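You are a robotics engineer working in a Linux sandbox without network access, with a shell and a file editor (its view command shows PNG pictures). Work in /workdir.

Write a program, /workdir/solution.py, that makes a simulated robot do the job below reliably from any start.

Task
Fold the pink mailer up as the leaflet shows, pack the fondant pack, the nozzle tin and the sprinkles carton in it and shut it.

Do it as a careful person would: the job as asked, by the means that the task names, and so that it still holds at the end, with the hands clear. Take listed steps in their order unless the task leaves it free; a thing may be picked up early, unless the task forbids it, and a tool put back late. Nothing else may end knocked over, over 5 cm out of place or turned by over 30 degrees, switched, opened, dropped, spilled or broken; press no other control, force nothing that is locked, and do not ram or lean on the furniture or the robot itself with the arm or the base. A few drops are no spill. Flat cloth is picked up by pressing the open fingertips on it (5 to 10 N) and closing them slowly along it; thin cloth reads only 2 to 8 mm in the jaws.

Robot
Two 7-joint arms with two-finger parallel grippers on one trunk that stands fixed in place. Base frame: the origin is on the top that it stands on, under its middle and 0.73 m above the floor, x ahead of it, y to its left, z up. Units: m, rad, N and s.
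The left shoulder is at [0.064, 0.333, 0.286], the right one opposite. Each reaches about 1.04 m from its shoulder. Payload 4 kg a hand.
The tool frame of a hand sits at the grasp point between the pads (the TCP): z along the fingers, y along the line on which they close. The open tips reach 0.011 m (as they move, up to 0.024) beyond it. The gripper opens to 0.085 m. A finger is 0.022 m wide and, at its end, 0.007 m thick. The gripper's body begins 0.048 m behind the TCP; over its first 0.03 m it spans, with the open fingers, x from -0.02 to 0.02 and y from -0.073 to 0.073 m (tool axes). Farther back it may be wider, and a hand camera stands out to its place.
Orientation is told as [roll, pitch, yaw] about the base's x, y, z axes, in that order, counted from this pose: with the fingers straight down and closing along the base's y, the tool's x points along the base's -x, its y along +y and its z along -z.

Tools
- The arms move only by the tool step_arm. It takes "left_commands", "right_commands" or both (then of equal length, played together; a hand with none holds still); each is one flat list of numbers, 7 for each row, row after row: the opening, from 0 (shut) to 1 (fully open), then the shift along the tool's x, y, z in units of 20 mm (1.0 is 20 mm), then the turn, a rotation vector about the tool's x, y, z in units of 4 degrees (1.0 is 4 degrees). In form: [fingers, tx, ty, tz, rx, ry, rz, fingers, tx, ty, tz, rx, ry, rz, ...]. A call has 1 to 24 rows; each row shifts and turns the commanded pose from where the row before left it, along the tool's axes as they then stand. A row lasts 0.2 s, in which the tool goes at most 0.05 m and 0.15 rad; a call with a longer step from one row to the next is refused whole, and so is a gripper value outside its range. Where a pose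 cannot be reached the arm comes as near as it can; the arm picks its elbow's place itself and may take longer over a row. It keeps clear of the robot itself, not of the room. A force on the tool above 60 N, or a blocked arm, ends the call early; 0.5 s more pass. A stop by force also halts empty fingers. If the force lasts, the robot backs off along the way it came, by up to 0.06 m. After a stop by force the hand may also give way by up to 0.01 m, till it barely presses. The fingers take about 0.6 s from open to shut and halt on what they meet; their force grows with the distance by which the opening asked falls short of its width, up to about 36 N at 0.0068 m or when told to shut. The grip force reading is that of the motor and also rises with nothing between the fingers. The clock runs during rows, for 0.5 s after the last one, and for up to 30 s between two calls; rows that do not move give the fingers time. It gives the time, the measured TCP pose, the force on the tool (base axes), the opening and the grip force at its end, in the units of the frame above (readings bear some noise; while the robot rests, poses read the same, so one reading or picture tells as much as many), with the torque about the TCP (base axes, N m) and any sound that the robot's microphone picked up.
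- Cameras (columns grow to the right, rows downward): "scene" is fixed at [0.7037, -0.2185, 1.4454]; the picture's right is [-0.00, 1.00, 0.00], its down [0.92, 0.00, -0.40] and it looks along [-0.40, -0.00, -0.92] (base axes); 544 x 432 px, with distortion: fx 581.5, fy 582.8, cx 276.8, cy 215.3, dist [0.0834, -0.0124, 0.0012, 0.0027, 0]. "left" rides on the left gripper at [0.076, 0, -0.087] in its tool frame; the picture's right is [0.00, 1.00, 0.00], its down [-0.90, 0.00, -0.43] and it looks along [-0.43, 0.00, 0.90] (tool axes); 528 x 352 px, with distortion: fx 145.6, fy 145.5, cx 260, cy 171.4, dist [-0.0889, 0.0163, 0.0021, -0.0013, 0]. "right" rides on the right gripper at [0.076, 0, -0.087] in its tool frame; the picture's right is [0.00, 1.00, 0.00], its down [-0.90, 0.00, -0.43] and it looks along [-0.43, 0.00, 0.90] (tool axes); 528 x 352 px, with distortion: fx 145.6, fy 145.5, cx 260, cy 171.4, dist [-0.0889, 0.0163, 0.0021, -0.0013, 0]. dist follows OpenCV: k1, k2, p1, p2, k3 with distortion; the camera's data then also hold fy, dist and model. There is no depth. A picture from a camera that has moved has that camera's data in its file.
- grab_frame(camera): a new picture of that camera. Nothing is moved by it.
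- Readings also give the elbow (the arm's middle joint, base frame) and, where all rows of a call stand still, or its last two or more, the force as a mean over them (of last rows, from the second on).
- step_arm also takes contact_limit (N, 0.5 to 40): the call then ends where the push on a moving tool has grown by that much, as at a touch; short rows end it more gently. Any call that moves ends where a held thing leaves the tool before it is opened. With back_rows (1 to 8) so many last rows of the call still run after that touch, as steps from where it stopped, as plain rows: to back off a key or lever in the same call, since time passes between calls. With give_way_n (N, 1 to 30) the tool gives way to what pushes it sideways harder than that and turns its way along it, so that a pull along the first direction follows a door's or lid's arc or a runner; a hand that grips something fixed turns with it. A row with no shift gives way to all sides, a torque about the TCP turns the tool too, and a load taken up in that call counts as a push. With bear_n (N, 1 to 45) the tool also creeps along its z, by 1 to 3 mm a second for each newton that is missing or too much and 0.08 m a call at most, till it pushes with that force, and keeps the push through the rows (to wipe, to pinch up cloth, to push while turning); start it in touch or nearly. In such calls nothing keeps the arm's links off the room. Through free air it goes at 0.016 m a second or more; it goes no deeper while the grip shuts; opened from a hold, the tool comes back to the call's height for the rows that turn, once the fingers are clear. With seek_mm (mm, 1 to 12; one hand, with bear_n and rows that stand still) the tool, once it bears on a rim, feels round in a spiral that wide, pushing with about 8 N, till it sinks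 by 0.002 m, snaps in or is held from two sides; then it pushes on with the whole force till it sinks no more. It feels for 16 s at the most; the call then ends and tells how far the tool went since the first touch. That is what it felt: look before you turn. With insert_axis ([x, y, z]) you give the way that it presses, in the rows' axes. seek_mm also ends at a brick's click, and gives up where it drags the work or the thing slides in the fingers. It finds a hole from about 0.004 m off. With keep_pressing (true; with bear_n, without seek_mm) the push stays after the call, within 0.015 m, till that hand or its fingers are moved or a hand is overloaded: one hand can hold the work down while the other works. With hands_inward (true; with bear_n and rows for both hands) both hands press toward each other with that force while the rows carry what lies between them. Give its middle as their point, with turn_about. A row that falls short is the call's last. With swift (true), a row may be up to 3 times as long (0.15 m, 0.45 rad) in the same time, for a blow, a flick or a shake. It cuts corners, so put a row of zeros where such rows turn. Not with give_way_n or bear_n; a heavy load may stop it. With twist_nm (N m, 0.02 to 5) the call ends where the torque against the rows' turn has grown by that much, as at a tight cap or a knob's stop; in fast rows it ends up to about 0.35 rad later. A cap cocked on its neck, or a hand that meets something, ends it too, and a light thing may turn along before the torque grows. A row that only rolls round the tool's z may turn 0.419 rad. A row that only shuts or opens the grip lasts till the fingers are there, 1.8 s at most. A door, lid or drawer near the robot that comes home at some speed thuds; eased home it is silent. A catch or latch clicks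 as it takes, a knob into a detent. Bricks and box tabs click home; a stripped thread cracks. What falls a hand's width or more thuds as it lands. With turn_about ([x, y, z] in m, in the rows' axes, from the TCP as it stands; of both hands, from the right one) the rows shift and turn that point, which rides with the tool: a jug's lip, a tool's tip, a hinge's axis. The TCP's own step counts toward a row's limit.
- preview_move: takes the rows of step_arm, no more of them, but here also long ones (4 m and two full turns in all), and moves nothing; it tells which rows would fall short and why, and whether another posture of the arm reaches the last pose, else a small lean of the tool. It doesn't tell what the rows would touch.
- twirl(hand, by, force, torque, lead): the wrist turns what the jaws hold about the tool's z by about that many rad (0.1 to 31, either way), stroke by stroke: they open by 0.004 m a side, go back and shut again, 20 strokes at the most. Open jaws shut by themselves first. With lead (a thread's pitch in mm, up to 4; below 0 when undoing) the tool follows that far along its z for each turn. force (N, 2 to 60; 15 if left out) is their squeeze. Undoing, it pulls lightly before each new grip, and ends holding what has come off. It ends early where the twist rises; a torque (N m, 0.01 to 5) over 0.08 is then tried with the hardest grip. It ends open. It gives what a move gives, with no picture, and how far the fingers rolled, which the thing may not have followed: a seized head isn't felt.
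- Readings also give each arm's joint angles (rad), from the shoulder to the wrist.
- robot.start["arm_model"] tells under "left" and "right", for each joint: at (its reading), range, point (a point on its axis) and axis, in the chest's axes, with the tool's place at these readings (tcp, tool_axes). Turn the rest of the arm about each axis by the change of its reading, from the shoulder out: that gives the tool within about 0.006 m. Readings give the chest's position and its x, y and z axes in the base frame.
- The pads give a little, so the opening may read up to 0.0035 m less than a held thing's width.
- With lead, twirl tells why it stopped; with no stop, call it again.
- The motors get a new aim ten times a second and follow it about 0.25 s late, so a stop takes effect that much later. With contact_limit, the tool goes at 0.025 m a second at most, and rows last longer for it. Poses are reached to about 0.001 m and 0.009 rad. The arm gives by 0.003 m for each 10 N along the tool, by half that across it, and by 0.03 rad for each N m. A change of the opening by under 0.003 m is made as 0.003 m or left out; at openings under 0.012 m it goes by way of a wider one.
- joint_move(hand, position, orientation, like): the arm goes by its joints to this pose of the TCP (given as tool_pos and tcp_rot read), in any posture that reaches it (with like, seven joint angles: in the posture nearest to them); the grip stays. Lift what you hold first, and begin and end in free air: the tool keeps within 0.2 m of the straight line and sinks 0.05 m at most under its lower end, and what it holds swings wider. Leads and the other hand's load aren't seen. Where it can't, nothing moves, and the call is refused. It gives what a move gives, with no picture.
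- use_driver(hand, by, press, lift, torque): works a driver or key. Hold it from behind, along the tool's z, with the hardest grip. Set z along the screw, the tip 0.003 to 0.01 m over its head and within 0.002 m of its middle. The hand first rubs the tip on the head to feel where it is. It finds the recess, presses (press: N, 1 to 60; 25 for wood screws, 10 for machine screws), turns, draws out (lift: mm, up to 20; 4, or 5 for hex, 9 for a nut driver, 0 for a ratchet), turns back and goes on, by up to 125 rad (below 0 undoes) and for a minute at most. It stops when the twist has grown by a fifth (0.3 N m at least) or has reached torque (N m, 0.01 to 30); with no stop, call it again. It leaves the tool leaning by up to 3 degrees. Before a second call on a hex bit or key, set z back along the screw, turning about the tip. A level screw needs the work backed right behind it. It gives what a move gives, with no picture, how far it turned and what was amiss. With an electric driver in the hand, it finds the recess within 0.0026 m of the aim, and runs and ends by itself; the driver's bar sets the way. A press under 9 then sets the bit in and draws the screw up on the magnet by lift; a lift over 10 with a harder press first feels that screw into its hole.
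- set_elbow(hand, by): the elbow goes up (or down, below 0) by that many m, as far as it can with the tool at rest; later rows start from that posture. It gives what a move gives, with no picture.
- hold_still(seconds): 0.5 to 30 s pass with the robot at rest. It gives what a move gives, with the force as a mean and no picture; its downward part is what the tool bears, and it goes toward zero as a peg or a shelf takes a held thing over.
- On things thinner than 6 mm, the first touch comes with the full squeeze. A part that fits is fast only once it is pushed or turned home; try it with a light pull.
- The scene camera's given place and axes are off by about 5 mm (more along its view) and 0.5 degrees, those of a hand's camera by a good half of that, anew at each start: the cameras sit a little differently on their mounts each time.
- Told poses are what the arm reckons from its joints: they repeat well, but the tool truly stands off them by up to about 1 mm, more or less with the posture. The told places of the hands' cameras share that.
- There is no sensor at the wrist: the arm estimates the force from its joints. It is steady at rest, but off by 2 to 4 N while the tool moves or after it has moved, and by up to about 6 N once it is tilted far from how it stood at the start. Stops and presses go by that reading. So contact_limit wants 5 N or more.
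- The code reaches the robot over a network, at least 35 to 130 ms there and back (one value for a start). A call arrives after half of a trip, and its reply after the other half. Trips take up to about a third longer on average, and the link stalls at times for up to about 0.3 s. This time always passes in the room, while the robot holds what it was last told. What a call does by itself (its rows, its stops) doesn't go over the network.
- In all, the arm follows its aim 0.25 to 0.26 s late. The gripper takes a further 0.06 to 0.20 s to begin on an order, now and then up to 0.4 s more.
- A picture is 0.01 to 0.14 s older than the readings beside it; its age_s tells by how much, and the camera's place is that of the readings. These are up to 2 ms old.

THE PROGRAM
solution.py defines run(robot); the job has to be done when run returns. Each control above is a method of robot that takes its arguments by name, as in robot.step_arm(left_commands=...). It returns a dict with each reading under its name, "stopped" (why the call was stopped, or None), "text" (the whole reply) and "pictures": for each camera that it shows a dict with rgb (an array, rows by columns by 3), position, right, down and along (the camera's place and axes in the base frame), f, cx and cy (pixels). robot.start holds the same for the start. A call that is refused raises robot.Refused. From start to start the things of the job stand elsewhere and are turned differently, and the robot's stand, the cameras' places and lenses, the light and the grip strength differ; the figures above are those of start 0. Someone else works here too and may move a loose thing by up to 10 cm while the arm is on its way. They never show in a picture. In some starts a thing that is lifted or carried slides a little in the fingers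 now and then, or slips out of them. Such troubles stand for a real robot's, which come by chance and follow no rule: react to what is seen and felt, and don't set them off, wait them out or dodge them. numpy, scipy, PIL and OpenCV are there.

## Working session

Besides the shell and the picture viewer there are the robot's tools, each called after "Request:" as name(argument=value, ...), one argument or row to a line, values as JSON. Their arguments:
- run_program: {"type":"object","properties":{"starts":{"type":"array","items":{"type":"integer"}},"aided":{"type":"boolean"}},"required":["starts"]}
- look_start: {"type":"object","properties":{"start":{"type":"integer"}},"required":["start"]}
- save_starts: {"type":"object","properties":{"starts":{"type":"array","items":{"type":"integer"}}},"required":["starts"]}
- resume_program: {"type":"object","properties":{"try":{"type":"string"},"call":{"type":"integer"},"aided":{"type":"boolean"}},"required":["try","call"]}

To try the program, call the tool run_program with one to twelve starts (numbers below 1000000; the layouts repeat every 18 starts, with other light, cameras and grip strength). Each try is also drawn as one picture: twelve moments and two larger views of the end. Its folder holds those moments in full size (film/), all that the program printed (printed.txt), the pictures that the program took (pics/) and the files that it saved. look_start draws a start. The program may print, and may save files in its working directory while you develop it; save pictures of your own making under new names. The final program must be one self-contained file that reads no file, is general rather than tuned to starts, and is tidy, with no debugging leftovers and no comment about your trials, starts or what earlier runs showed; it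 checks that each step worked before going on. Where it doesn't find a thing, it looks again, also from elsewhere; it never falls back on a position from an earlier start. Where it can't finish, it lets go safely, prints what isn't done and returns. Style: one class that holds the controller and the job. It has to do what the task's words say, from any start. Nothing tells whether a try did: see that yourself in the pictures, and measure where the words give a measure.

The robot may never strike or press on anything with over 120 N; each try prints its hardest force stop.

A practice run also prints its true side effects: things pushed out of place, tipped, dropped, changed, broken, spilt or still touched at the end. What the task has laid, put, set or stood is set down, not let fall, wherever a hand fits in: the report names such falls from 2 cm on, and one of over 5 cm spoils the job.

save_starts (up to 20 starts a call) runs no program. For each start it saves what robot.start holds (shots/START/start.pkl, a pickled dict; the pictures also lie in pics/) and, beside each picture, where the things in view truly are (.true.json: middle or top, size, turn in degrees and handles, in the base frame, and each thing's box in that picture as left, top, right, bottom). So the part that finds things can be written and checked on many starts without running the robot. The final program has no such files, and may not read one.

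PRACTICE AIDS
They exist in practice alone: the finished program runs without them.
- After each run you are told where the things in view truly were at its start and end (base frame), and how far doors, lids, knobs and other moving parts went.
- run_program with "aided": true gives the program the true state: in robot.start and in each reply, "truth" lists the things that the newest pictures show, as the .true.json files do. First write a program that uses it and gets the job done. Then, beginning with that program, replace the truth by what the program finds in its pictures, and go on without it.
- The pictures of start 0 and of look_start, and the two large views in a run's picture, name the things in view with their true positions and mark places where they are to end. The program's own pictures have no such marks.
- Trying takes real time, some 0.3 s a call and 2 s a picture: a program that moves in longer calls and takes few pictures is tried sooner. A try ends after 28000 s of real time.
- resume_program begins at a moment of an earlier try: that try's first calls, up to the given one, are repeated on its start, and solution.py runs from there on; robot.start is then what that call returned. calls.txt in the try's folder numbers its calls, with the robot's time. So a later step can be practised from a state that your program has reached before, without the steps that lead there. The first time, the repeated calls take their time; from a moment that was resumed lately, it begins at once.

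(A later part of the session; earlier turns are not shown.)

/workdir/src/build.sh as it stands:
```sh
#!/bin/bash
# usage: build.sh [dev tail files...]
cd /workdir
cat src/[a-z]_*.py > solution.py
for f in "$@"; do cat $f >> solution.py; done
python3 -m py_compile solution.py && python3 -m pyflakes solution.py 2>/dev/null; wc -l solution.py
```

```bash
cd /workdir; cat src/e_fold.py src/f_shut.py src/g_run.py
```

```text
    # ---- Folding ----

    @staticmethod
    def hand(side):
        """The hand that stands at an end of the mailer while its lid points toward the robot."""
        return HANDS[side < 0]

    def approach(self, goals):
        """Brings hands to poses over the mailer, and looks till it lies where they take it to be."""
        for _ in range(3):
            self.travel(goals)
            moved = self.look()[1]
            if moved < 6:
                return
            if moved > 30:
                break
        raise RuntimeError('the mailer has moved')

    def drag_track(self):
        """A blank that points away from the robot first slides sideways, so that its lid leads over free table."""
        (x, y, yaw), goal = self.site, PLACES['flat'][:2]
        return [(.75 * x + .25 * goal[0], goal[1]), goal] if sin(yaw) < 0 and abs(y - goal[1]) > 35 else [goal]

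    def drag(self):
        """Slides the flat blank to its place under a fingertip, which slips on it by about half the way."""
        for _ in range(9):
            way = np.array([*self.drag_track()[0], 0]) - self.box[:3, 3]
            if np.linalg.norm(way) < 18:
                return
            hand = 'left' if way[1] > 0 else 'right'
            start = carry(self.box, (0, 35, 3)) + 55 * unit(way)
            end = start + unit(way) * min(1.6 * np.linalg.norm(way), 160)
            lean = -np.degrees(np.arcsin(np.clip((end[0] - self.room + 70) / 333, 0, .5)))
            tip = lambda point, z: aim(point + z * Z, 0, (lean, 0))
            self.rest(HANDS[hand == 'left'])
            self.grip({hand: 0})
            self.travel({hand: tip(start, 70)}, WORLD)
            if self.look()[1] > 15:
                continue
            self.move(hand, tip(start, 5), base=WORLD)
            self.move(hand, tip(start, -5), base=WORLD, speed=40)
            self.move(hand, tip(end, -5), base=WORLD, speed=100)
            self.lift(hand, 110)
            self.belief.update(x=self.belief['x'] + (end - start)[0] / 2, y=self.belief['y'] + (end - start)[1] / 2)
            self.look()
        raise RuntimeError('the blank does not follow the finger')

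    @staticmethod
    def holding_pose(side, u, lean):
        """Open fingertips on both sides of the back wall's hinge keep the blank from sliding and turning."""
        return aim((side * u, 62, 3), 90 - 90 * side, (side * lean, 0), 68, x=11)

    def bear_down(self, hand, pose, force=23):
        self.move(hand, up(pose, 5))
        self.move(hand, up(pose, -8), speed=40)
        for _ in range(6):
            if self.push(hand) > force:
                return
            self.lift(hand, -min(3, (force + 5 - self.push(hand)) / 5))

    def fold_front(self):
        """Lifts the front wall by its edge, then folds it far over, so that it springs back to about upright.

        For the lift the other hand presses close to the hinge, or the floor would rise too, and pushes back.
        """
        def tip(out, z, lean=0):
            return aim((side * 25, -56.5 - out, z), 90 - 90 * side, (side * lean, 0), y=-7 * side)

        def begin(hold, gap, force):
            self.grip({holder: gap, pusher: 0})
            self.approach({holder: up(hold, 70), pusher: tip(65, 70)})
            self.bear_down(holder, hold, force)
            self.move(pusher, tip(65, 8))

        def finish(path, back, angle, least):
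            self.move(pusher, *(tip(*point) for point in path))
            self.wait(3)
            self.move(pusher, *(tip(*point) for point in back), tip(50, 80))
            self.lift(holder, 85)
            self.confirm('front', angle, least)

        if self.belief['front'] < 22:
            self.drag()
        facing = 1 if sin(self.belief['yaw']) > 0 else -1
        side = -facing if cos(self.belief['yaw']) > 0 else facing
        holder, pusher = self.hand(-side * facing), self.hand(side * facing)
        lift, over = flap_path(57.5, 45, 148, 12)
        over = [(*point, min(20, 7 * i)) for i, point in enumerate(over)]
        if self.belief['front'] < 22:
            begin(aim((side * 25, 22, 3), 90, (0, 12), 50, x=11), 50, 28)
            braced = frame((0, -5, 0)) @ np.linalg.inv(self.box) @ self.target[holder]
            self.play({pusher: [tip(65, -2), tip(56, -2), tip(45.5, -1)], holder: [None, None, braced]}, speed=40)
            finish(lift + [(26, 44), (17, 49)], [], 36, 22)
            self.rest()
        if self.belief['front'] < 62:
            begin(self.holding_pose(-side, 5, 20), 68, 23)
            finish(lift[3:] + over, over[-2:0:-2], 78, 62)

    def take_front(self, hand, pose):
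        """Pinches the standing front wall from above."""
        self.grip({hand: 44})
        self.approach({hand: up(pose, 50)})
        self.move(hand, pose)
        self.pinch(hand)

    def slide(self, stage, *hands):
        """Slides the mailer, which these hands hold, to the place for a stage."""
        moves = [on_table(*site) @ np.linalg.inv(self.box) for site in glide(self.site, PLACES[stage], 6)]
        self.play({hand: [move @ self.target[hand] for move in moves] for hand in hands}, 90, 25, WORLD)
        self.belief.update(zip(SITE, PLACES[stage]))

    def let_go(self, hand):
        self.grip({hand: 36})
        self.move(hand, drawn_back(self.target[hand], 60), base=WORLD)
        self.rest()

    def place(self, stage):
        """Brings the mailer to the place for a stage, with the hand whose wrist has to roll least for it."""
        def twist(hand, pose):
            postures = [self.posture(hand, on_table(*site) @ pose) for site in glide(self.site, PLACES[stage], 6)]
            postures.append(self.posture(hand, self.box @ pose))
            return max(abs(wrap(roll - bearing)) for roll, _, bearing in postures)

        x, y, yaw = self.site - PLACES[stage]
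        if np.hypot(x, y) > 14 or abs(wrap(yaw)) > 5:
            poses = [aim((0, -56.5, 31), camera) for camera in (0, 180)]
            hand, pose = min(itertools.product(HANDS, poses), key=lambda option: twist(*option))
            self.rest(HANDS[hand == 'left'])
            self.take_front(hand, pose)
            self.slide(stage, hand)
            self.let_go(hand)

    def crease_side(self, side):
        """Folds in both ears at one end, and rolls the inner wall over onto the outer one."""
        self.place('flat')
        holder, pusher = self.hand(-side), self.hand(side)
        hold = self.holding_pose(-side, 45, 8)
        self.grip({holder: 68, pusher: 0})
        self.approach({holder: up(hold, 70), pusher: aim((side * 135, -87, 80), 90 - 90 * side)})
        self.bear_down(holder, hold)
        for name, fold, angle, least in (('front ear', self.fold_front_ear, 85, 60),
                                         ('back ear', self.fold_back_ear, 86, 68), ('inner', self.fold_inner, 89, 68)):
            if (name, side) not in self.done:
                fold(pusher, side)
                self.confirm((name, side), angle, least)
                self.done.add((name, side))
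        self.lift(holder, 85)

    def fold_front_ear(self, hand, side):
        def tip(angle, z=25):
            off = 11 * abs(sin(angle)) + 7 * abs(cos(angle)) + 1.5
            return aim((side * (100 + 36 * cos(angle) + off * sin(angle)), -61 + 36 * sin(angle) - off * cos(angle), z),
                       90 - 90 * side)
        self.travel({hand: tip(-25, 80)})
        self.move(hand, tip(-25), *map(tip, np.linspace(0, 152, 9)))
        self.wait(3)
        self.move(hand, tip(120), tip(85), tip(85, 80))
        self.expect({'front': 73}, 6)

    def fold_back_ear(self, hand, side):
        tip = lambda out, z: aim((side * (100 + out), 78, z), -90, (0, -8), y=7 * side)
        lift, over = flap_path(50, 38, 152)
        self.travel({hand: tip(58, 80)})
        self.move(hand, tip(58, 8))
        self.move(hand, tip(58, -1), tip(41, -1), speed=40)
        self.move(hand, *(tip(*point) for point in lift + over))
        self.wait(3)
        self.move(hand, *(tip(*point) for point in over[:0:-2]), tip(20, 80))

    def fold_inner(self, hand, side):
        tip = lambda u, z: aim((side * u, 5, z), -90, (-side * np.interp(u, (165, 200), (0, 6)), 0), y=7 * side)
        self.travel({hand: tip(232, 80)})
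        self.move(hand, tip(232, 8))
        self.move(hand, tip(232, -1), tip(213, -1), speed=40)
        self.move(hand, *(tip(165 + out, z) for out, z in flap_path(57, 45, 90)[0]))
        self.move(hand, *(tip(*point) for point in ((189, 46), (170, 46), (150, 40), (134, 28), (128, 14), (128, 6))),
                  speed=120)
        self.wait(3)
        self.move(hand, tip(134, 30), tip(165, 80))
        self.expect({('rim', side): 10}, 3)

    def raise_back(self):
        """Raises the back wall by its ears, hand over hand. The right hand keeps holding it."""
        def grasp(side, start, lean, angle):
            ear = (side * 100, 56.5 + 27 * cos(start) - 26 * sin(start), 27 * sin(start) + 26 * cos(start) - 5.5)
            return turn(X, angle - start, np.array([0, 56.5, 1.5])) @ aim(ear, -90, (0, -lean))

        angles = np.maximum((0, 24, 40, 66, 88), min(self.belief['back'], 66))
        strokes = list(zip((1, -1, 1, -1), angles, (3, -3, 0, 10), angles[1:]))
        self.grip(dict.fromkeys(HANDS, 34))
        self.approach({self.hand(side): up(grasp(side, start, lean, start), 60) for side, start, lean, _ in strokes[:2]})
        for count, (side, start, lean, end) in enumerate(strokes):
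            hand, other, pose = self.hand(side), self.hand(-side), grasp(side, start, lean, start)
            self.move(hand, up(pose, 50), pose)
            self.pinch(hand)
            if count == 3:
                self.slide('raised', *HANDS)
            if count:
                self.grip({other: 34})
                self.move(other, drawn_back(self.target[other], 60), base=WORLD)
            self.expect({'back': .6 * start})
            self.move(hand, *(up(grasp(side, start, lean, angle), -1) for angle in np.linspace(start, end, 5)[1:]),
                      spin=25)
        self.slide('first end', 'right')
        self.expect({'back': 86}, 3)
        self.expect({('back ear', side): 89 for side in SIDES}, 2)

    def raise_outer(self, side):
        """Lifts an outer wall off the table, then pushes it upright, so that it springs back to about half way."""
        hand = self.hand(side)
        tip = lambda u, z, lean=6: aim((side * u, 8, z), -90, (side * lean, -9), y=7 * side)
        self.grip({hand: 0})
        self.approach({hand: tip(182, 90)})
        for squeeze in (14, 18, 22, None):
            if self.belief['outer', side] > 13:
                break
            if squeeze is None:
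                raise RuntimeError('the outer wall does not rise with the finger')
            self.move(hand, tip(182, 10))
            self.move(hand, tip(178, 1), tip(169 - squeeze, 1), speed=50)
            self.move(hand, *(tip(103 + (66 - squeeze) * cos(a), 2 + 62 * sin(a) - a / 10) for a in (5, 12, 20, 30, 40, 50)),
                      speed=120)
            self.wait(2)
            self.move(hand, tip(175, 45), tip(182, 90))
            self.expect({('outer', side): 18}, 8)
            self.gauge(('outer', side), self.look(CAMERAS)[0], (0, 6, 12))
        self.move(hand, *(tip(u, z, 8) for u, z in ((178, 6), (158, 8), (142, 20), (125, 32), (106, 38))), speed=120)
        self.wait(2.5)
        self.move(hand, tip(155, 36, 8), tip(160, 95, 8))
        self.expect({('rim', side): 10, ('inner', side): 89}, 5)
        self.confirm(('outer', side), 48, 32)

    def latch(self, side):
        """Takes the double wall between the open fingers, and presses on its top with the palm till its tabs click home.

        The hand rolls about the palm, so that the inner finger pushes the inner wall upright over the slots. The outer
        finger stays clear, or its friction would take the push.
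        """
        hand = self.hand(side)

        def pad(u, z, gap, lean, v=8, fore=-9):
            return aim((side * u, v, z), -90, (side * lean, fore), gap, y=-side * gap / 2), gap

        def palm(u, z, roll):
            return turn(Y, -side * roll, np.array([side * u, 0, z + 42])) @ aim((side * u, 30, z), -90, (0, -51))

        self.clicks = 0
        self.grip({hand: 85})
        self.move(hand, pad(156, 90, 85, 15), pad(156, 34, 85, 15))
        self.raise_elbow(hand)
        self.move(hand, pad(130, 42, 85, 15), pad(104.5, 53, 85, 15), speed=100)
        self.move(hand, pad(104.5, 53, 65, 15), pad(104.5, 53, 45, 15), pad(104.5, 42, 40, 8), pad(104.5, 36, 32, 0),
                  speed=60)
        self.move(hand, pad(105, 38, 32, 0, 15, -25), pad(105, 40, 32, 0, 21, -36), speed=40)
        self.raise_elbow(hand)
        self.move(hand, pad(105, 42, 32, 0, 30, -51), speed=40)
        for u in (107, 110, 105):
            z = 24
            self.move(hand, palm(u, 38, -17), palm(u, z, -17), speed=40)
            for roll, force in ((-17, 20), (6, 22), (14, 22), (22, 22), (22, 50), (24, 50), (26, 50), (28, 50)):
                self.move(hand, palm(u, z, roll), speed=30, spin=14)
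                for _ in range(5):
                    if self.clicks < 2 and self.push(hand) < force - 4:
                        z -= min(7, (force - self.push(hand)) / 2.6)
                        self.move(hand, palm(u, z, roll), speed=30)
                if force > 40:
                    self.wait(1)
                if self.clicks > 1:
                    break
            self.move(hand, palm(u, 20, 14), palm(u, 24, -17), palm(u, 38, -17), speed=60)
            if self.clicks > 1:
                break
        self.move(hand, pad(105, 50, 32, 0, 21, -38), pad(105, 75, 32, 0, 8, -20), speed=80)
        self.move(hand, aim((side * 120, -10, 125), -90, (0, -9)))
        if not self.clicks:
            self.expect({('outer', side): 55, ('rim', side): 25, ('inner', side): 90}, 15)
            raise RuntimeError('the tabs did not click home')
        self.expect({('outer', side): 89.6, ('rim', side): 85, ('inner', side): 95, ('front ear', side): 90,
                     ('back ear', side): 90, 'front': 90}, .3)
        self.expect({'back': 88}, 1.5)
        self.done.add(('rim', side))

    def first_end(self):
        if ('rim', 1) not in self.done:
            self.place('raising')
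            self.raise_back()
            self.raise_outer(1)
            self.latch(1)
            self.let_go('right')

    def second_end(self):
        if ('rim', -1) not in self.done:
            self.place('second end')
            self.take_front('left', aim((55, -56.5, 26), 0, (12, 0)))
            self.raise_outer(-1)
            self.latch(-1)
            self.rest('right')
            self.slide('packing', 'left')
            self.let_go('left')
    # ---- Shutting ----

    @staticmethod
    def on_lid(tilt, off=0., along=75, u=0):
        """Open fingertips on the lid's outer face."""
        return aim(carry(lid_frame(tilt), (u, 1.5 + off, along)), 90, (0, -12), 70, x=-11)

    @staticmethod
    def at_tuck(tilt, bend, along=30, off=0., u=68):
        """A level hand that reaches in from the right, with its fingers flat to the bent tuck flap."""
        flap = lid_frame(tilt) @ frame((0, 0, 109.7)) @ turn(X, bend)
        return flap @ frame((-u - 24, off, along)) @ turn(Y, 90)

    @staticmethod
    def beside(side):
        return aim((side * 150, -40, 200), 90 - 90 * side, (0, -8))

    def lower_lid(self):
        """Folds both wings in and tips the lid till they are between the walls, then sets its crease."""
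        def wing(side, fold, tilt):
            return (lid_frame(tilt) @ turn(Z, -side * fold, np.array([side * 92., 0, 0]))
                    @ aim((side * 124, 0, 67), 90 - 90 * side, (-side * 3, 0)))

        def both(poses):
            return {self.hand(side): poses(side) for side in SIDES}

        def leave(side):
            hand, pose = self.hand(side), drawn_back(wing(side, 94, 40), 36)
            self.grip({hand: 40})
            self.move(hand, pose, frame((side * 55, 0, 0)) @ pose, self.beside(side))

        self.place('packing')
        self.grip(dict.fromkeys(HANDS, 36))
        self.approach(both(lambda side: drawn_back(wing(side, 0, 2), 55)))
        self.play(both(lambda side: [wing(side, 0, 2)]))
        self.pinch(*HANDS)
        self.play(both(lambda side: [wing(side, fold, 2) for fold in np.linspace(0, 94, 9)[1:]]))
        stations = list(zip(glide(self.site, PLACES['shutting'], 6), np.linspace(2, 40, 7)[1:]))
        self.play(both(lambda side: [on_table(*site) @ wing(side, 94, tilt) for site, tilt in stations]), base=WORLD,
                  spin=18)
        self.belief.update(zip(SITE, PLACES['shutting']))
        self.expect({'back': 91.3}, 1)
        self.expect({'lid': 40, ('wing', 1): 87, ('wing', -1): 87})
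        on = lambda tilt, off=0: self.on_lid(tilt, off, u=25)
        leave(1)
        self.grip({'left': 70})
        self.travel({'left': up(on(40, 10), 70)})
        self.raise_elbow('left')
        self.move('left', on(40, 10))
        self.move('left', on(40), speed=50)
        leave(-1)
        self.move('left', on(50), on(62), on(70), on(78), speed=80)
        self.wait(3)
        self.move('left', on(68), on(58), on(50), speed=60)
        self.move('left', on(46, 15), up(on(46, 15), 40))
        self.confirm('lid', 55, 42)

    def tuck_in(self):
        """Creases the tuck flap, pushes it in behind the front wall and presses the lid down."""
        tilt = self.belief['lid']
        pinch = lambda bend, u=68: self.at_tuck(tilt, bend, u=u)
        face = lambda lid, bend, off=0, u=68: self.at_tuck(lid, bend, 18, 8.5 + off, u)
        stop = lambda off, z: aim((-30, 56.5 + off + .268 * (59 - z), z), 90, (0, -15), 70, x=-11)
        self.grip({'left': 70, 'right': 50})
        self.travel({'right': self.beside(-1), 'left': stop(25, 165)})
        self.swing('right', self.box @ pinch(0, 160), TUCKING_JOINTS)
        self.move('left', stop(25, 135), stop(14, 44))
        self.move('left', stop(0, 44), speed=60)
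        self.move('right', pinch(0))
        self.pinch('right')
        self.move('right', *map(pinch, np.linspace(0, 90, 8)))
        self.wait(3)
        self.move('right', pinch(70), pinch(50))
        self.grip({'right': 40})
        self.move('right', pinch(50, 108), face(tilt, 48, 16, 108))
        self.grip({'right': 0})
        self.move('right', face(tilt, 48, 16))
        self.move('right', *(face(tilt, bend) for bend in (56, 68, 82, 98, 116)), speed=80)
        self.move('right', face(60, 116), face(66, 114), face(71, 108), face(72, 98), speed=60)
        self.move('right', face(70, 90, 6), face(70, 90, 6, 150))
        top = lambda angle, off=0: self.on_lid(angle, off, 85)
        self.move('left', stop(14, 44), stop(40, 125), top(62, 15))
        self.move('left', top(70), top(80), top(91), speed=80)
        self.wait(4)
        self.move('left', top(84), speed=15)
        self.lift('left', 100)
        self.move('right', pinch(20, 180), spin=42)
        self.swing('right', self.box @ self.beside(-1), RESTING_JOINTS)
        self.rest()
        self.expect({'tuck': 89}, 1)
        self.confirm('lid', 89, 82)

    # ---- The job ----

    def attempt(self, what, step, tries=5):
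        """Runs a step. After a mishap the hands withdraw and the step begins again."""
        for count in range(tries):
            try:
                return step(count > 0)
            except (RuntimeError, self.robot.Refused) as trouble:
                print(f'Trouble while {what}: {trouble}.')
                self.withdraw()
        raise RuntimeError(f'{what} keeps failing')

    def steps(self):
        def folding(folds, action, *arguments):
            def step(again):
                if again:
                    self.review(folds)
                action(*arguments)
            return step

        return [('looking for the mailer and the things', lambda again: self.survey()),
                ('clearing the table', lambda again: self.clear_table()),
                ('folding the front wall', folding(['front'], self.fold_front)),
                *(('creasing the ears and inner wall of an end', folding([], self.crease_side, side)) for side in SIDES),
                ('locking the first end', folding(['back', ('outer', 1)], self.first_end)),
                ('locking the second end', folding([('outer', -1)], self.second_end)),
                *((f'packing the {name}', lambda again, name=name: self.pack(name, again)) for name in ITEMS),
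                ('lowering the lid', folding(['lid'], self.lower_lid)),
                ('tucking the lid in', folding(['lid', 'tuck'], self.tuck_in))]

    def run(self):
        steps = self.steps()
        try:
            while steps:
                self.attempt(*steps[0])
                steps.pop(0)
            print('The mailer is folded, packed and shut.')
        except (RuntimeError, self.robot.Refused) as trouble:
            print(f'Stopped: {trouble}. Not done: ' + '; '.join(what for what, _ in steps) + '.')
            self.grip({hand: max(self.gap[hand], 50) for hand in HANDS})


def run(robot):
    MailerJob(robot).run()
```

```bash
cd /workdir; cat dev/mk.py dev/tail.py dev/lg.sh dev/mid.py dev/sub.py
```

```text
#!/usr/bin/env python3
# usage: mk.py [run step] [until=N] [extra.py]  -> builds solution.py with the dev tail
import sys, zlib, base64, pickle, subprocess
a=sys.argv[1:]; extra=[x for x in a if x.endswith('.py')]; until=[x for x in a if '=' in x]; a=[x for x in a if x not in extra+until]
subprocess.run(['/workdir/src/build.sh','dev/tail.py',*extra])
with open('/workdir/solution.py','a') as f:
    for x in until:
        k,v=x.split('='); f.write(f'{k.upper()} = {v.split(",") if k=="watch" else v}\n')
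    if a:
        raw=open(f'/workdir/runs/{a[0]}/state{int(a[1]):02d}.pkl','rb').read(); print('resume at call',pickle.loads(raw)[1])
        f.write(f'STATE = {base64.b85encode(zlib.compress(raw,9))!r}\n')


import pickle, time, sys, zlib, base64, copy
np.set_printoptions(precision=1, suppress=True, linewidth=220)
TRUE = {'front': 'front wall', 'back': 'back wall', 'lid': 'lid', 'tuck': 'tuck flap'}
for k, s in ((1, 'right'), (-1, 'left')):
    TRUE.update({(a, k): f'{s} {b}' for a, b in (('front ear', 'front ear'), ('back ear', 'back ear'), ('outer', 'outer wall'), ('rim', 'wall top'), ('inner', 'inner wall'), ('wing', 'lid wing'))})
short = lambda n: n if isinstance(n, str) else ''.join(w[:2] for w in n[0].split()) + '+-'[n[1] < 0]
STATE = None; UNTIL = None; WATCH = (); SILL = False
def log(*a):
    with open('log.txt', 'a') as f: print(*a, file=f)
def where():
    f = sys._getframe(1); out = []
    while f:
        n = f.f_code.co_name
        if n not in ('send', 'play', 'move', 'note', 'where', 'attempt', 'step', 'run', '<lambda>', '<listcomp>', 'call', 'report'): out.append(f'{n}:{f.f_lineno}' if len(out) == 0 else n)
        if n == 'attempt': break
        f = f.f_back
    return '<'.join(out[:3])
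class Count:
    def __init__(s, robot): s.robot = robot; s.start = robot.start; s.Refused = robot.Refused; s.n = 0
    def __getattr__(s, name):
        def call(**k):
            s.n += 1; return getattr(s.robot, name)(**k)
        return call
class Dev(MailerJob):
    keep = True; said = {}; quiet = False
    def __init__(s, robot):
        s.T = {}; s.fresh = set(); s.dump = []; s.shots = 0; s.sill = {}; super().__init__(Count(robot))
    def note(s, rep):
        for t in rep.get('truth') or []: s.T[t['name']] = t; s.fresh.add(t['name'])
        ex = [l for l in rep.get('text', '').split('\n') if l and not l.startswith(('left_', 'right_', 'chest', 'time', 'left joints', 'right joints', 'stops so far'))]
        r = super().note(rep)
        if s.quiet: return r
        if not rep.get('pictures') and hasattr(s, 'belief'):
            out = f"   c{s.robot.n} t{rep.get('time', 0):.0f} {where().rsplit('<', 1)[0]}"
            for h in HANDS:
                P = s.measured(h); key = (tuple(P[:3, 3].round()), round(s.opening(h)))
                if s.said.get(h) != key or abs(np.array(s.last[h + '_ft_force'])).max() > 6:
                    out += f" |{h[0].upper()} {carry(np.linalg.inv(s.box), P[:3, 3] + tip_reach(min(85, s.opening(h))) * P[:3, 2]).round().astype(int)} g{s.opening(h):.0f} F{np.round(s.box[:3, :3].T @ s.last[h + '_ft_force']).astype(int)}"
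                s.said[h] = key
                E = 1000 * np.array(s.last[h + '_elbow']); W = (P @ WRIST)[:3]
                A = np.array([(*p, 50) for a, b in ((SHOULDER[h], E), (E, W), (W, W + 200 * P[:3, 2])) for p in np.linspace(a, b, 8)]); A = np.vstack([A, hand_balls(P, 40)])
                c = (np.hypot(np.maximum(467 - A[:, 0], 0), np.maximum(np.abs(A[:, 2] - 382) - 28, 0)) - A[:, 3]).min(); q = np.degrees(s.last[h + '_joint angles'])
                if c < 20 and SILL or abs(q[6]) > 165: out += f" SILL{h[0]}{c:.0f} q{q.round().astype(int)}"
            if any(w in where() for w in WATCH) and s.T:
                s.fresh = set()
                for c in HANDS:
                    if s.target[c][2, 3] < 140:
                        for t in s.robot.grab_frame(camera=c).get('truth') or []: s.T[t['name']] = t; s.fresh.add(t['name'])
                for n, k in TRUE.items():
                    if 'pink mailer ' + k in s.fresh:
                        t = s.T['pink mailer ' + k]['now']
                        if abs(t - s.said.get(('w', n), 0)) > 1: out += f' {short(n)}={t:.0f}'; s.said['w', n] = t
            log(out, (str(ex)[:230] if ex else '').replace('; the commanded pose is now the measured one', '').replace('stopped in ', ''))
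        return r
    def view(s, camera, picture):
        v = super().view(camera, picture); s.shots += 1; v.n = s.shots
        if s.keep:
            pickle.dump(dict(camera=camera, picture={**picture, 'rgb': cv2.imencode('.png', np.asarray(picture['rgb'], np.uint8))[1]}, last={k: x for k, x in s.last.items() if k not in ('pictures', 'truth')}, T=s.T, belief=s.belief, expected=s.expected, white=s.white, things=s.things), open(f'view{s.shots:03d}.pkl', 'wb'))
        return v
    def true_pose(s):
        m = s.T['pink mailer']; a = m['yaw']
        for n, k, o in (('front wall', -1, 0), ('back wall', 1, 0), ('left outer wall', 1, -90), ('right outer wall', -1, -90)):
            t = s.T.get('pink mailer ' + n)
            if t and 'pink mailer ' + n in s.fresh: b = heading(k * np.array(t['axis'])) + o; a = a + np.clip(wrap(b - a), -.5, .5) if abs(wrap(b - a)) < 3 else b; break
        return np.array([1000 * m['centre'][0], 1000 * m['centre'][1], a])
    def report(s, tag):
        b = s.site; out = f"{tag} t{s.last['time']:.0f} v{s.shots} at{b}"
        if s.T and 'pink mailer' in s.T:
            e = b - s.true_pose(); e[2] = wrap(e[2]); out += f" err{e}{'' if 'pink mailer' in s.fresh else 'OLD'}"
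        for n, k in TRUE.items():
            if 'pink mailer ' + k in s.fresh or not s.T:
                t = s.T['pink mailer ' + k]['now'] if s.T else np.nan; key = (round(np.nan_to_num(t) / 3), round(s.belief[n] / 3))
                if s.said.get(n, (0, 0)) != key: out += f" {short(n)}={t:.0f}/{s.belief[n]:.0f}"
                s.said[n] = key
        s.fresh = set(); log(out)
    def thing_errors(s, names=ITEMS):
        for n, t in s.things.items():
            if n in s.T and n in names:
                T = s.T[n]; log('  THING', n, (1000 * np.array(T['centre'])).round(), T['yaw'], 'err', np.array([*(t.pose[:2, 3] - 1000 * np.array(T['centre'][:2])), wrap(2 * (heading(t.pose[:, 0]) - T['yaw'])) / 2]), f'm{t.misfit:.2f}')
    def locate(s, views, *a, **k):
        t = time.process_time(); r = super().locate(views, *a, **k); s.quiet or s.report(f' LOOK {where()} {"".join(v.camera[0] for v in views)} d{r[0]:.1f} m{r[1]:.3f} cpu{time.process_time() - t:.1f}'); return r
    def gauge(s, name, *a, **k):
        r = super().gauge(name, *a, **k); s.quiet or log(f' GAUGE {short(name)} {r:.0f}'); return r
    def survey(s):
        super().survey(); s.report('SURVEY'); s.thing_errors()
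    def fit_thing(s, name, views, place, size):
        t = super().fit_thing(name, views, place, size)
        if not s.quiet and 'pick_up' in where():
            T = s.T.get(name); log(' FIT', name, t and (t.pose[:2, 3].round(1), round(heading(t.pose[:, 0])), round(t.misfit, 2)), T and ((1000 * np.array(T['centre'])).round(), T['yaw']))
        return t
    def pick_up(s, name, g, *a, **k):
        log(f' PICK {name} at {s.things[name].pose[:2, 3]} {g.hand} angle {g.angle} lean {np.degrees(np.arcsin(-g.hold[0, 2])):.0f} cost {g.cost:.0f} for {where()}'); super().pick_up(name, g, *a, **k)
    def withdraw(s, *a, **k):
        log('TROUBLE', repr(sys.exc_info()[1])); super().withdraw(*a, **k)
    SKIP = ('robot', 'last', 'edge_points', 'face_points', 'T', 'fresh', 'dump', 'sill')
    def checkpoint(s, i):
        d = {k: v for k, v in s.__dict__.items() if k not in s.SKIP}
        d['overview'] = [SimpleNamespace(camera=v.camera, told=v.told, f=v.f, centre=v.centre, ground=v.ground.astype(np.int8)) for v in s.overview]
        pickle.dump((i, s.robot.n, d), open(f'state{i:02d}.pkl', 'wb'))
    def steps(s):
        steps = super().steps(); first = 0
        if STATE:
            first, s.robot.n, d = pickle.loads(zlib.decompress(base64.b85decode(STATE))); s.__dict__.update(d)
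        def wrapped(i, what, step):
            def call(again):
                if not again: s.checkpoint(i)
                log(f'STEP {i} {what} c{s.robot.n} t{s.last["time"]:.0f}' + ' AGAIN' * again); return step(again)
            return call
        return [(st[0], wrapped(i, *st[:2]), *st[2:]) for i, st in enumerate(steps)][first:UNTIL]
def run(robot):
    job = Dev(robot); job.run(); job.photo('scene'); job.report('END'); print('end', job.robot.n, job.last['time'])
def truth(s, tag='', names=None):
    s.fresh = set()
    for c in CAMERAS:
        for t in s.robot.grab_frame(camera=c).get('truth') or []: s.T[t['name']] = t; s.fresh.add(t['name'])
    B = np.linalg.inv(on_table(*s.true_pose())); out = f'{tag} true{s.true_pose()} z{s.T["pink mailer"]["centre"][2]}'
    for n, k in TRUE.items():
        t = s.T.get('pink mailer ' + k)
        if t and t['name'] in s.fresh and (names is None or short(n) in names): out += f' {short(n)}={t["now"]}{carry(B, 1000 * np.array(t["centre"])).round().astype(int)}'
    log(out)
#!/bin/bash
# lg.sh run [width]: compact log
sed 's/ SILL[lr][-0-9]* q\[[^]]*\]//g; s/<[a-z]*_end//; s/^   //; s/ t[0-9]* / /; s/locate:[0-9]*<look<//; s/cpu[0-9.]* //; s/  */ /g; s/\[ /[/g; s/the held thing left the tool/HTL/; s/out of reach, approached as far as the arm can/OOR/' /workdir/runs/$1/log.txt | cut -c1-${2:-170}
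#!/usr/bin/env python3
# usage: mid.py run step view "gaps" "code" [mk args] : resume in mid-step with the belief stored in a view file
import sys, pickle, subprocess
run, step, view, gaps, code, *rest = sys.argv[1:]
d = pickle.load(open(f'/workdir/runs/{run}/view{int(view):03d}.pkl', 'rb'))
open('/tmp/mid.py', 'w').write(f'''
BELIEF, EXPECTED = {({k: float(v) for k, v in d['belief'].items()})!r}, {({k: tuple(map(float, v)) for k, v in d['expected'].items()})!r}
def run(robot):
    s = Dev(robot); s.steps(); s.belief, s.expected = BELIEF, EXPECTED
    s.target = {{h: s.measured(h) for h in HANDS}}; s.gap = dict(zip(HANDS, {gaps}))
    try:
        {code}
    except RuntimeError as e: print('TROUBLE', e); log('TROUBLE', e)
    s.photo('scene'); s.report('END')
''')
subprocess.run(['/workdir/dev/mk.py', run, step, *rest, '/tmp/mid.py'])
def sub(f,a,b):
    f='/workdir/'+(f if '/' in f or f[1]!='_' else 'src/'+f); s=open(f).read(); assert s.count(a)==1,(f,s.count(a),a); open(f,'w').write(s.replace(a,b))
def cut(f,a,b,new):
    f='/workdir/'+(f if '/' in f or f[1]!='_' else 'src/'+f); s=open(f).read(); i=s.index(a); j=s.index(b,i+1) if b else len(s); open(f,'w').write(s[:i]+new+s[j:])
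```

```bash
cd /workdir; python3 dev/mk.py; nproc
```

```text
1552 solution.py
2
```

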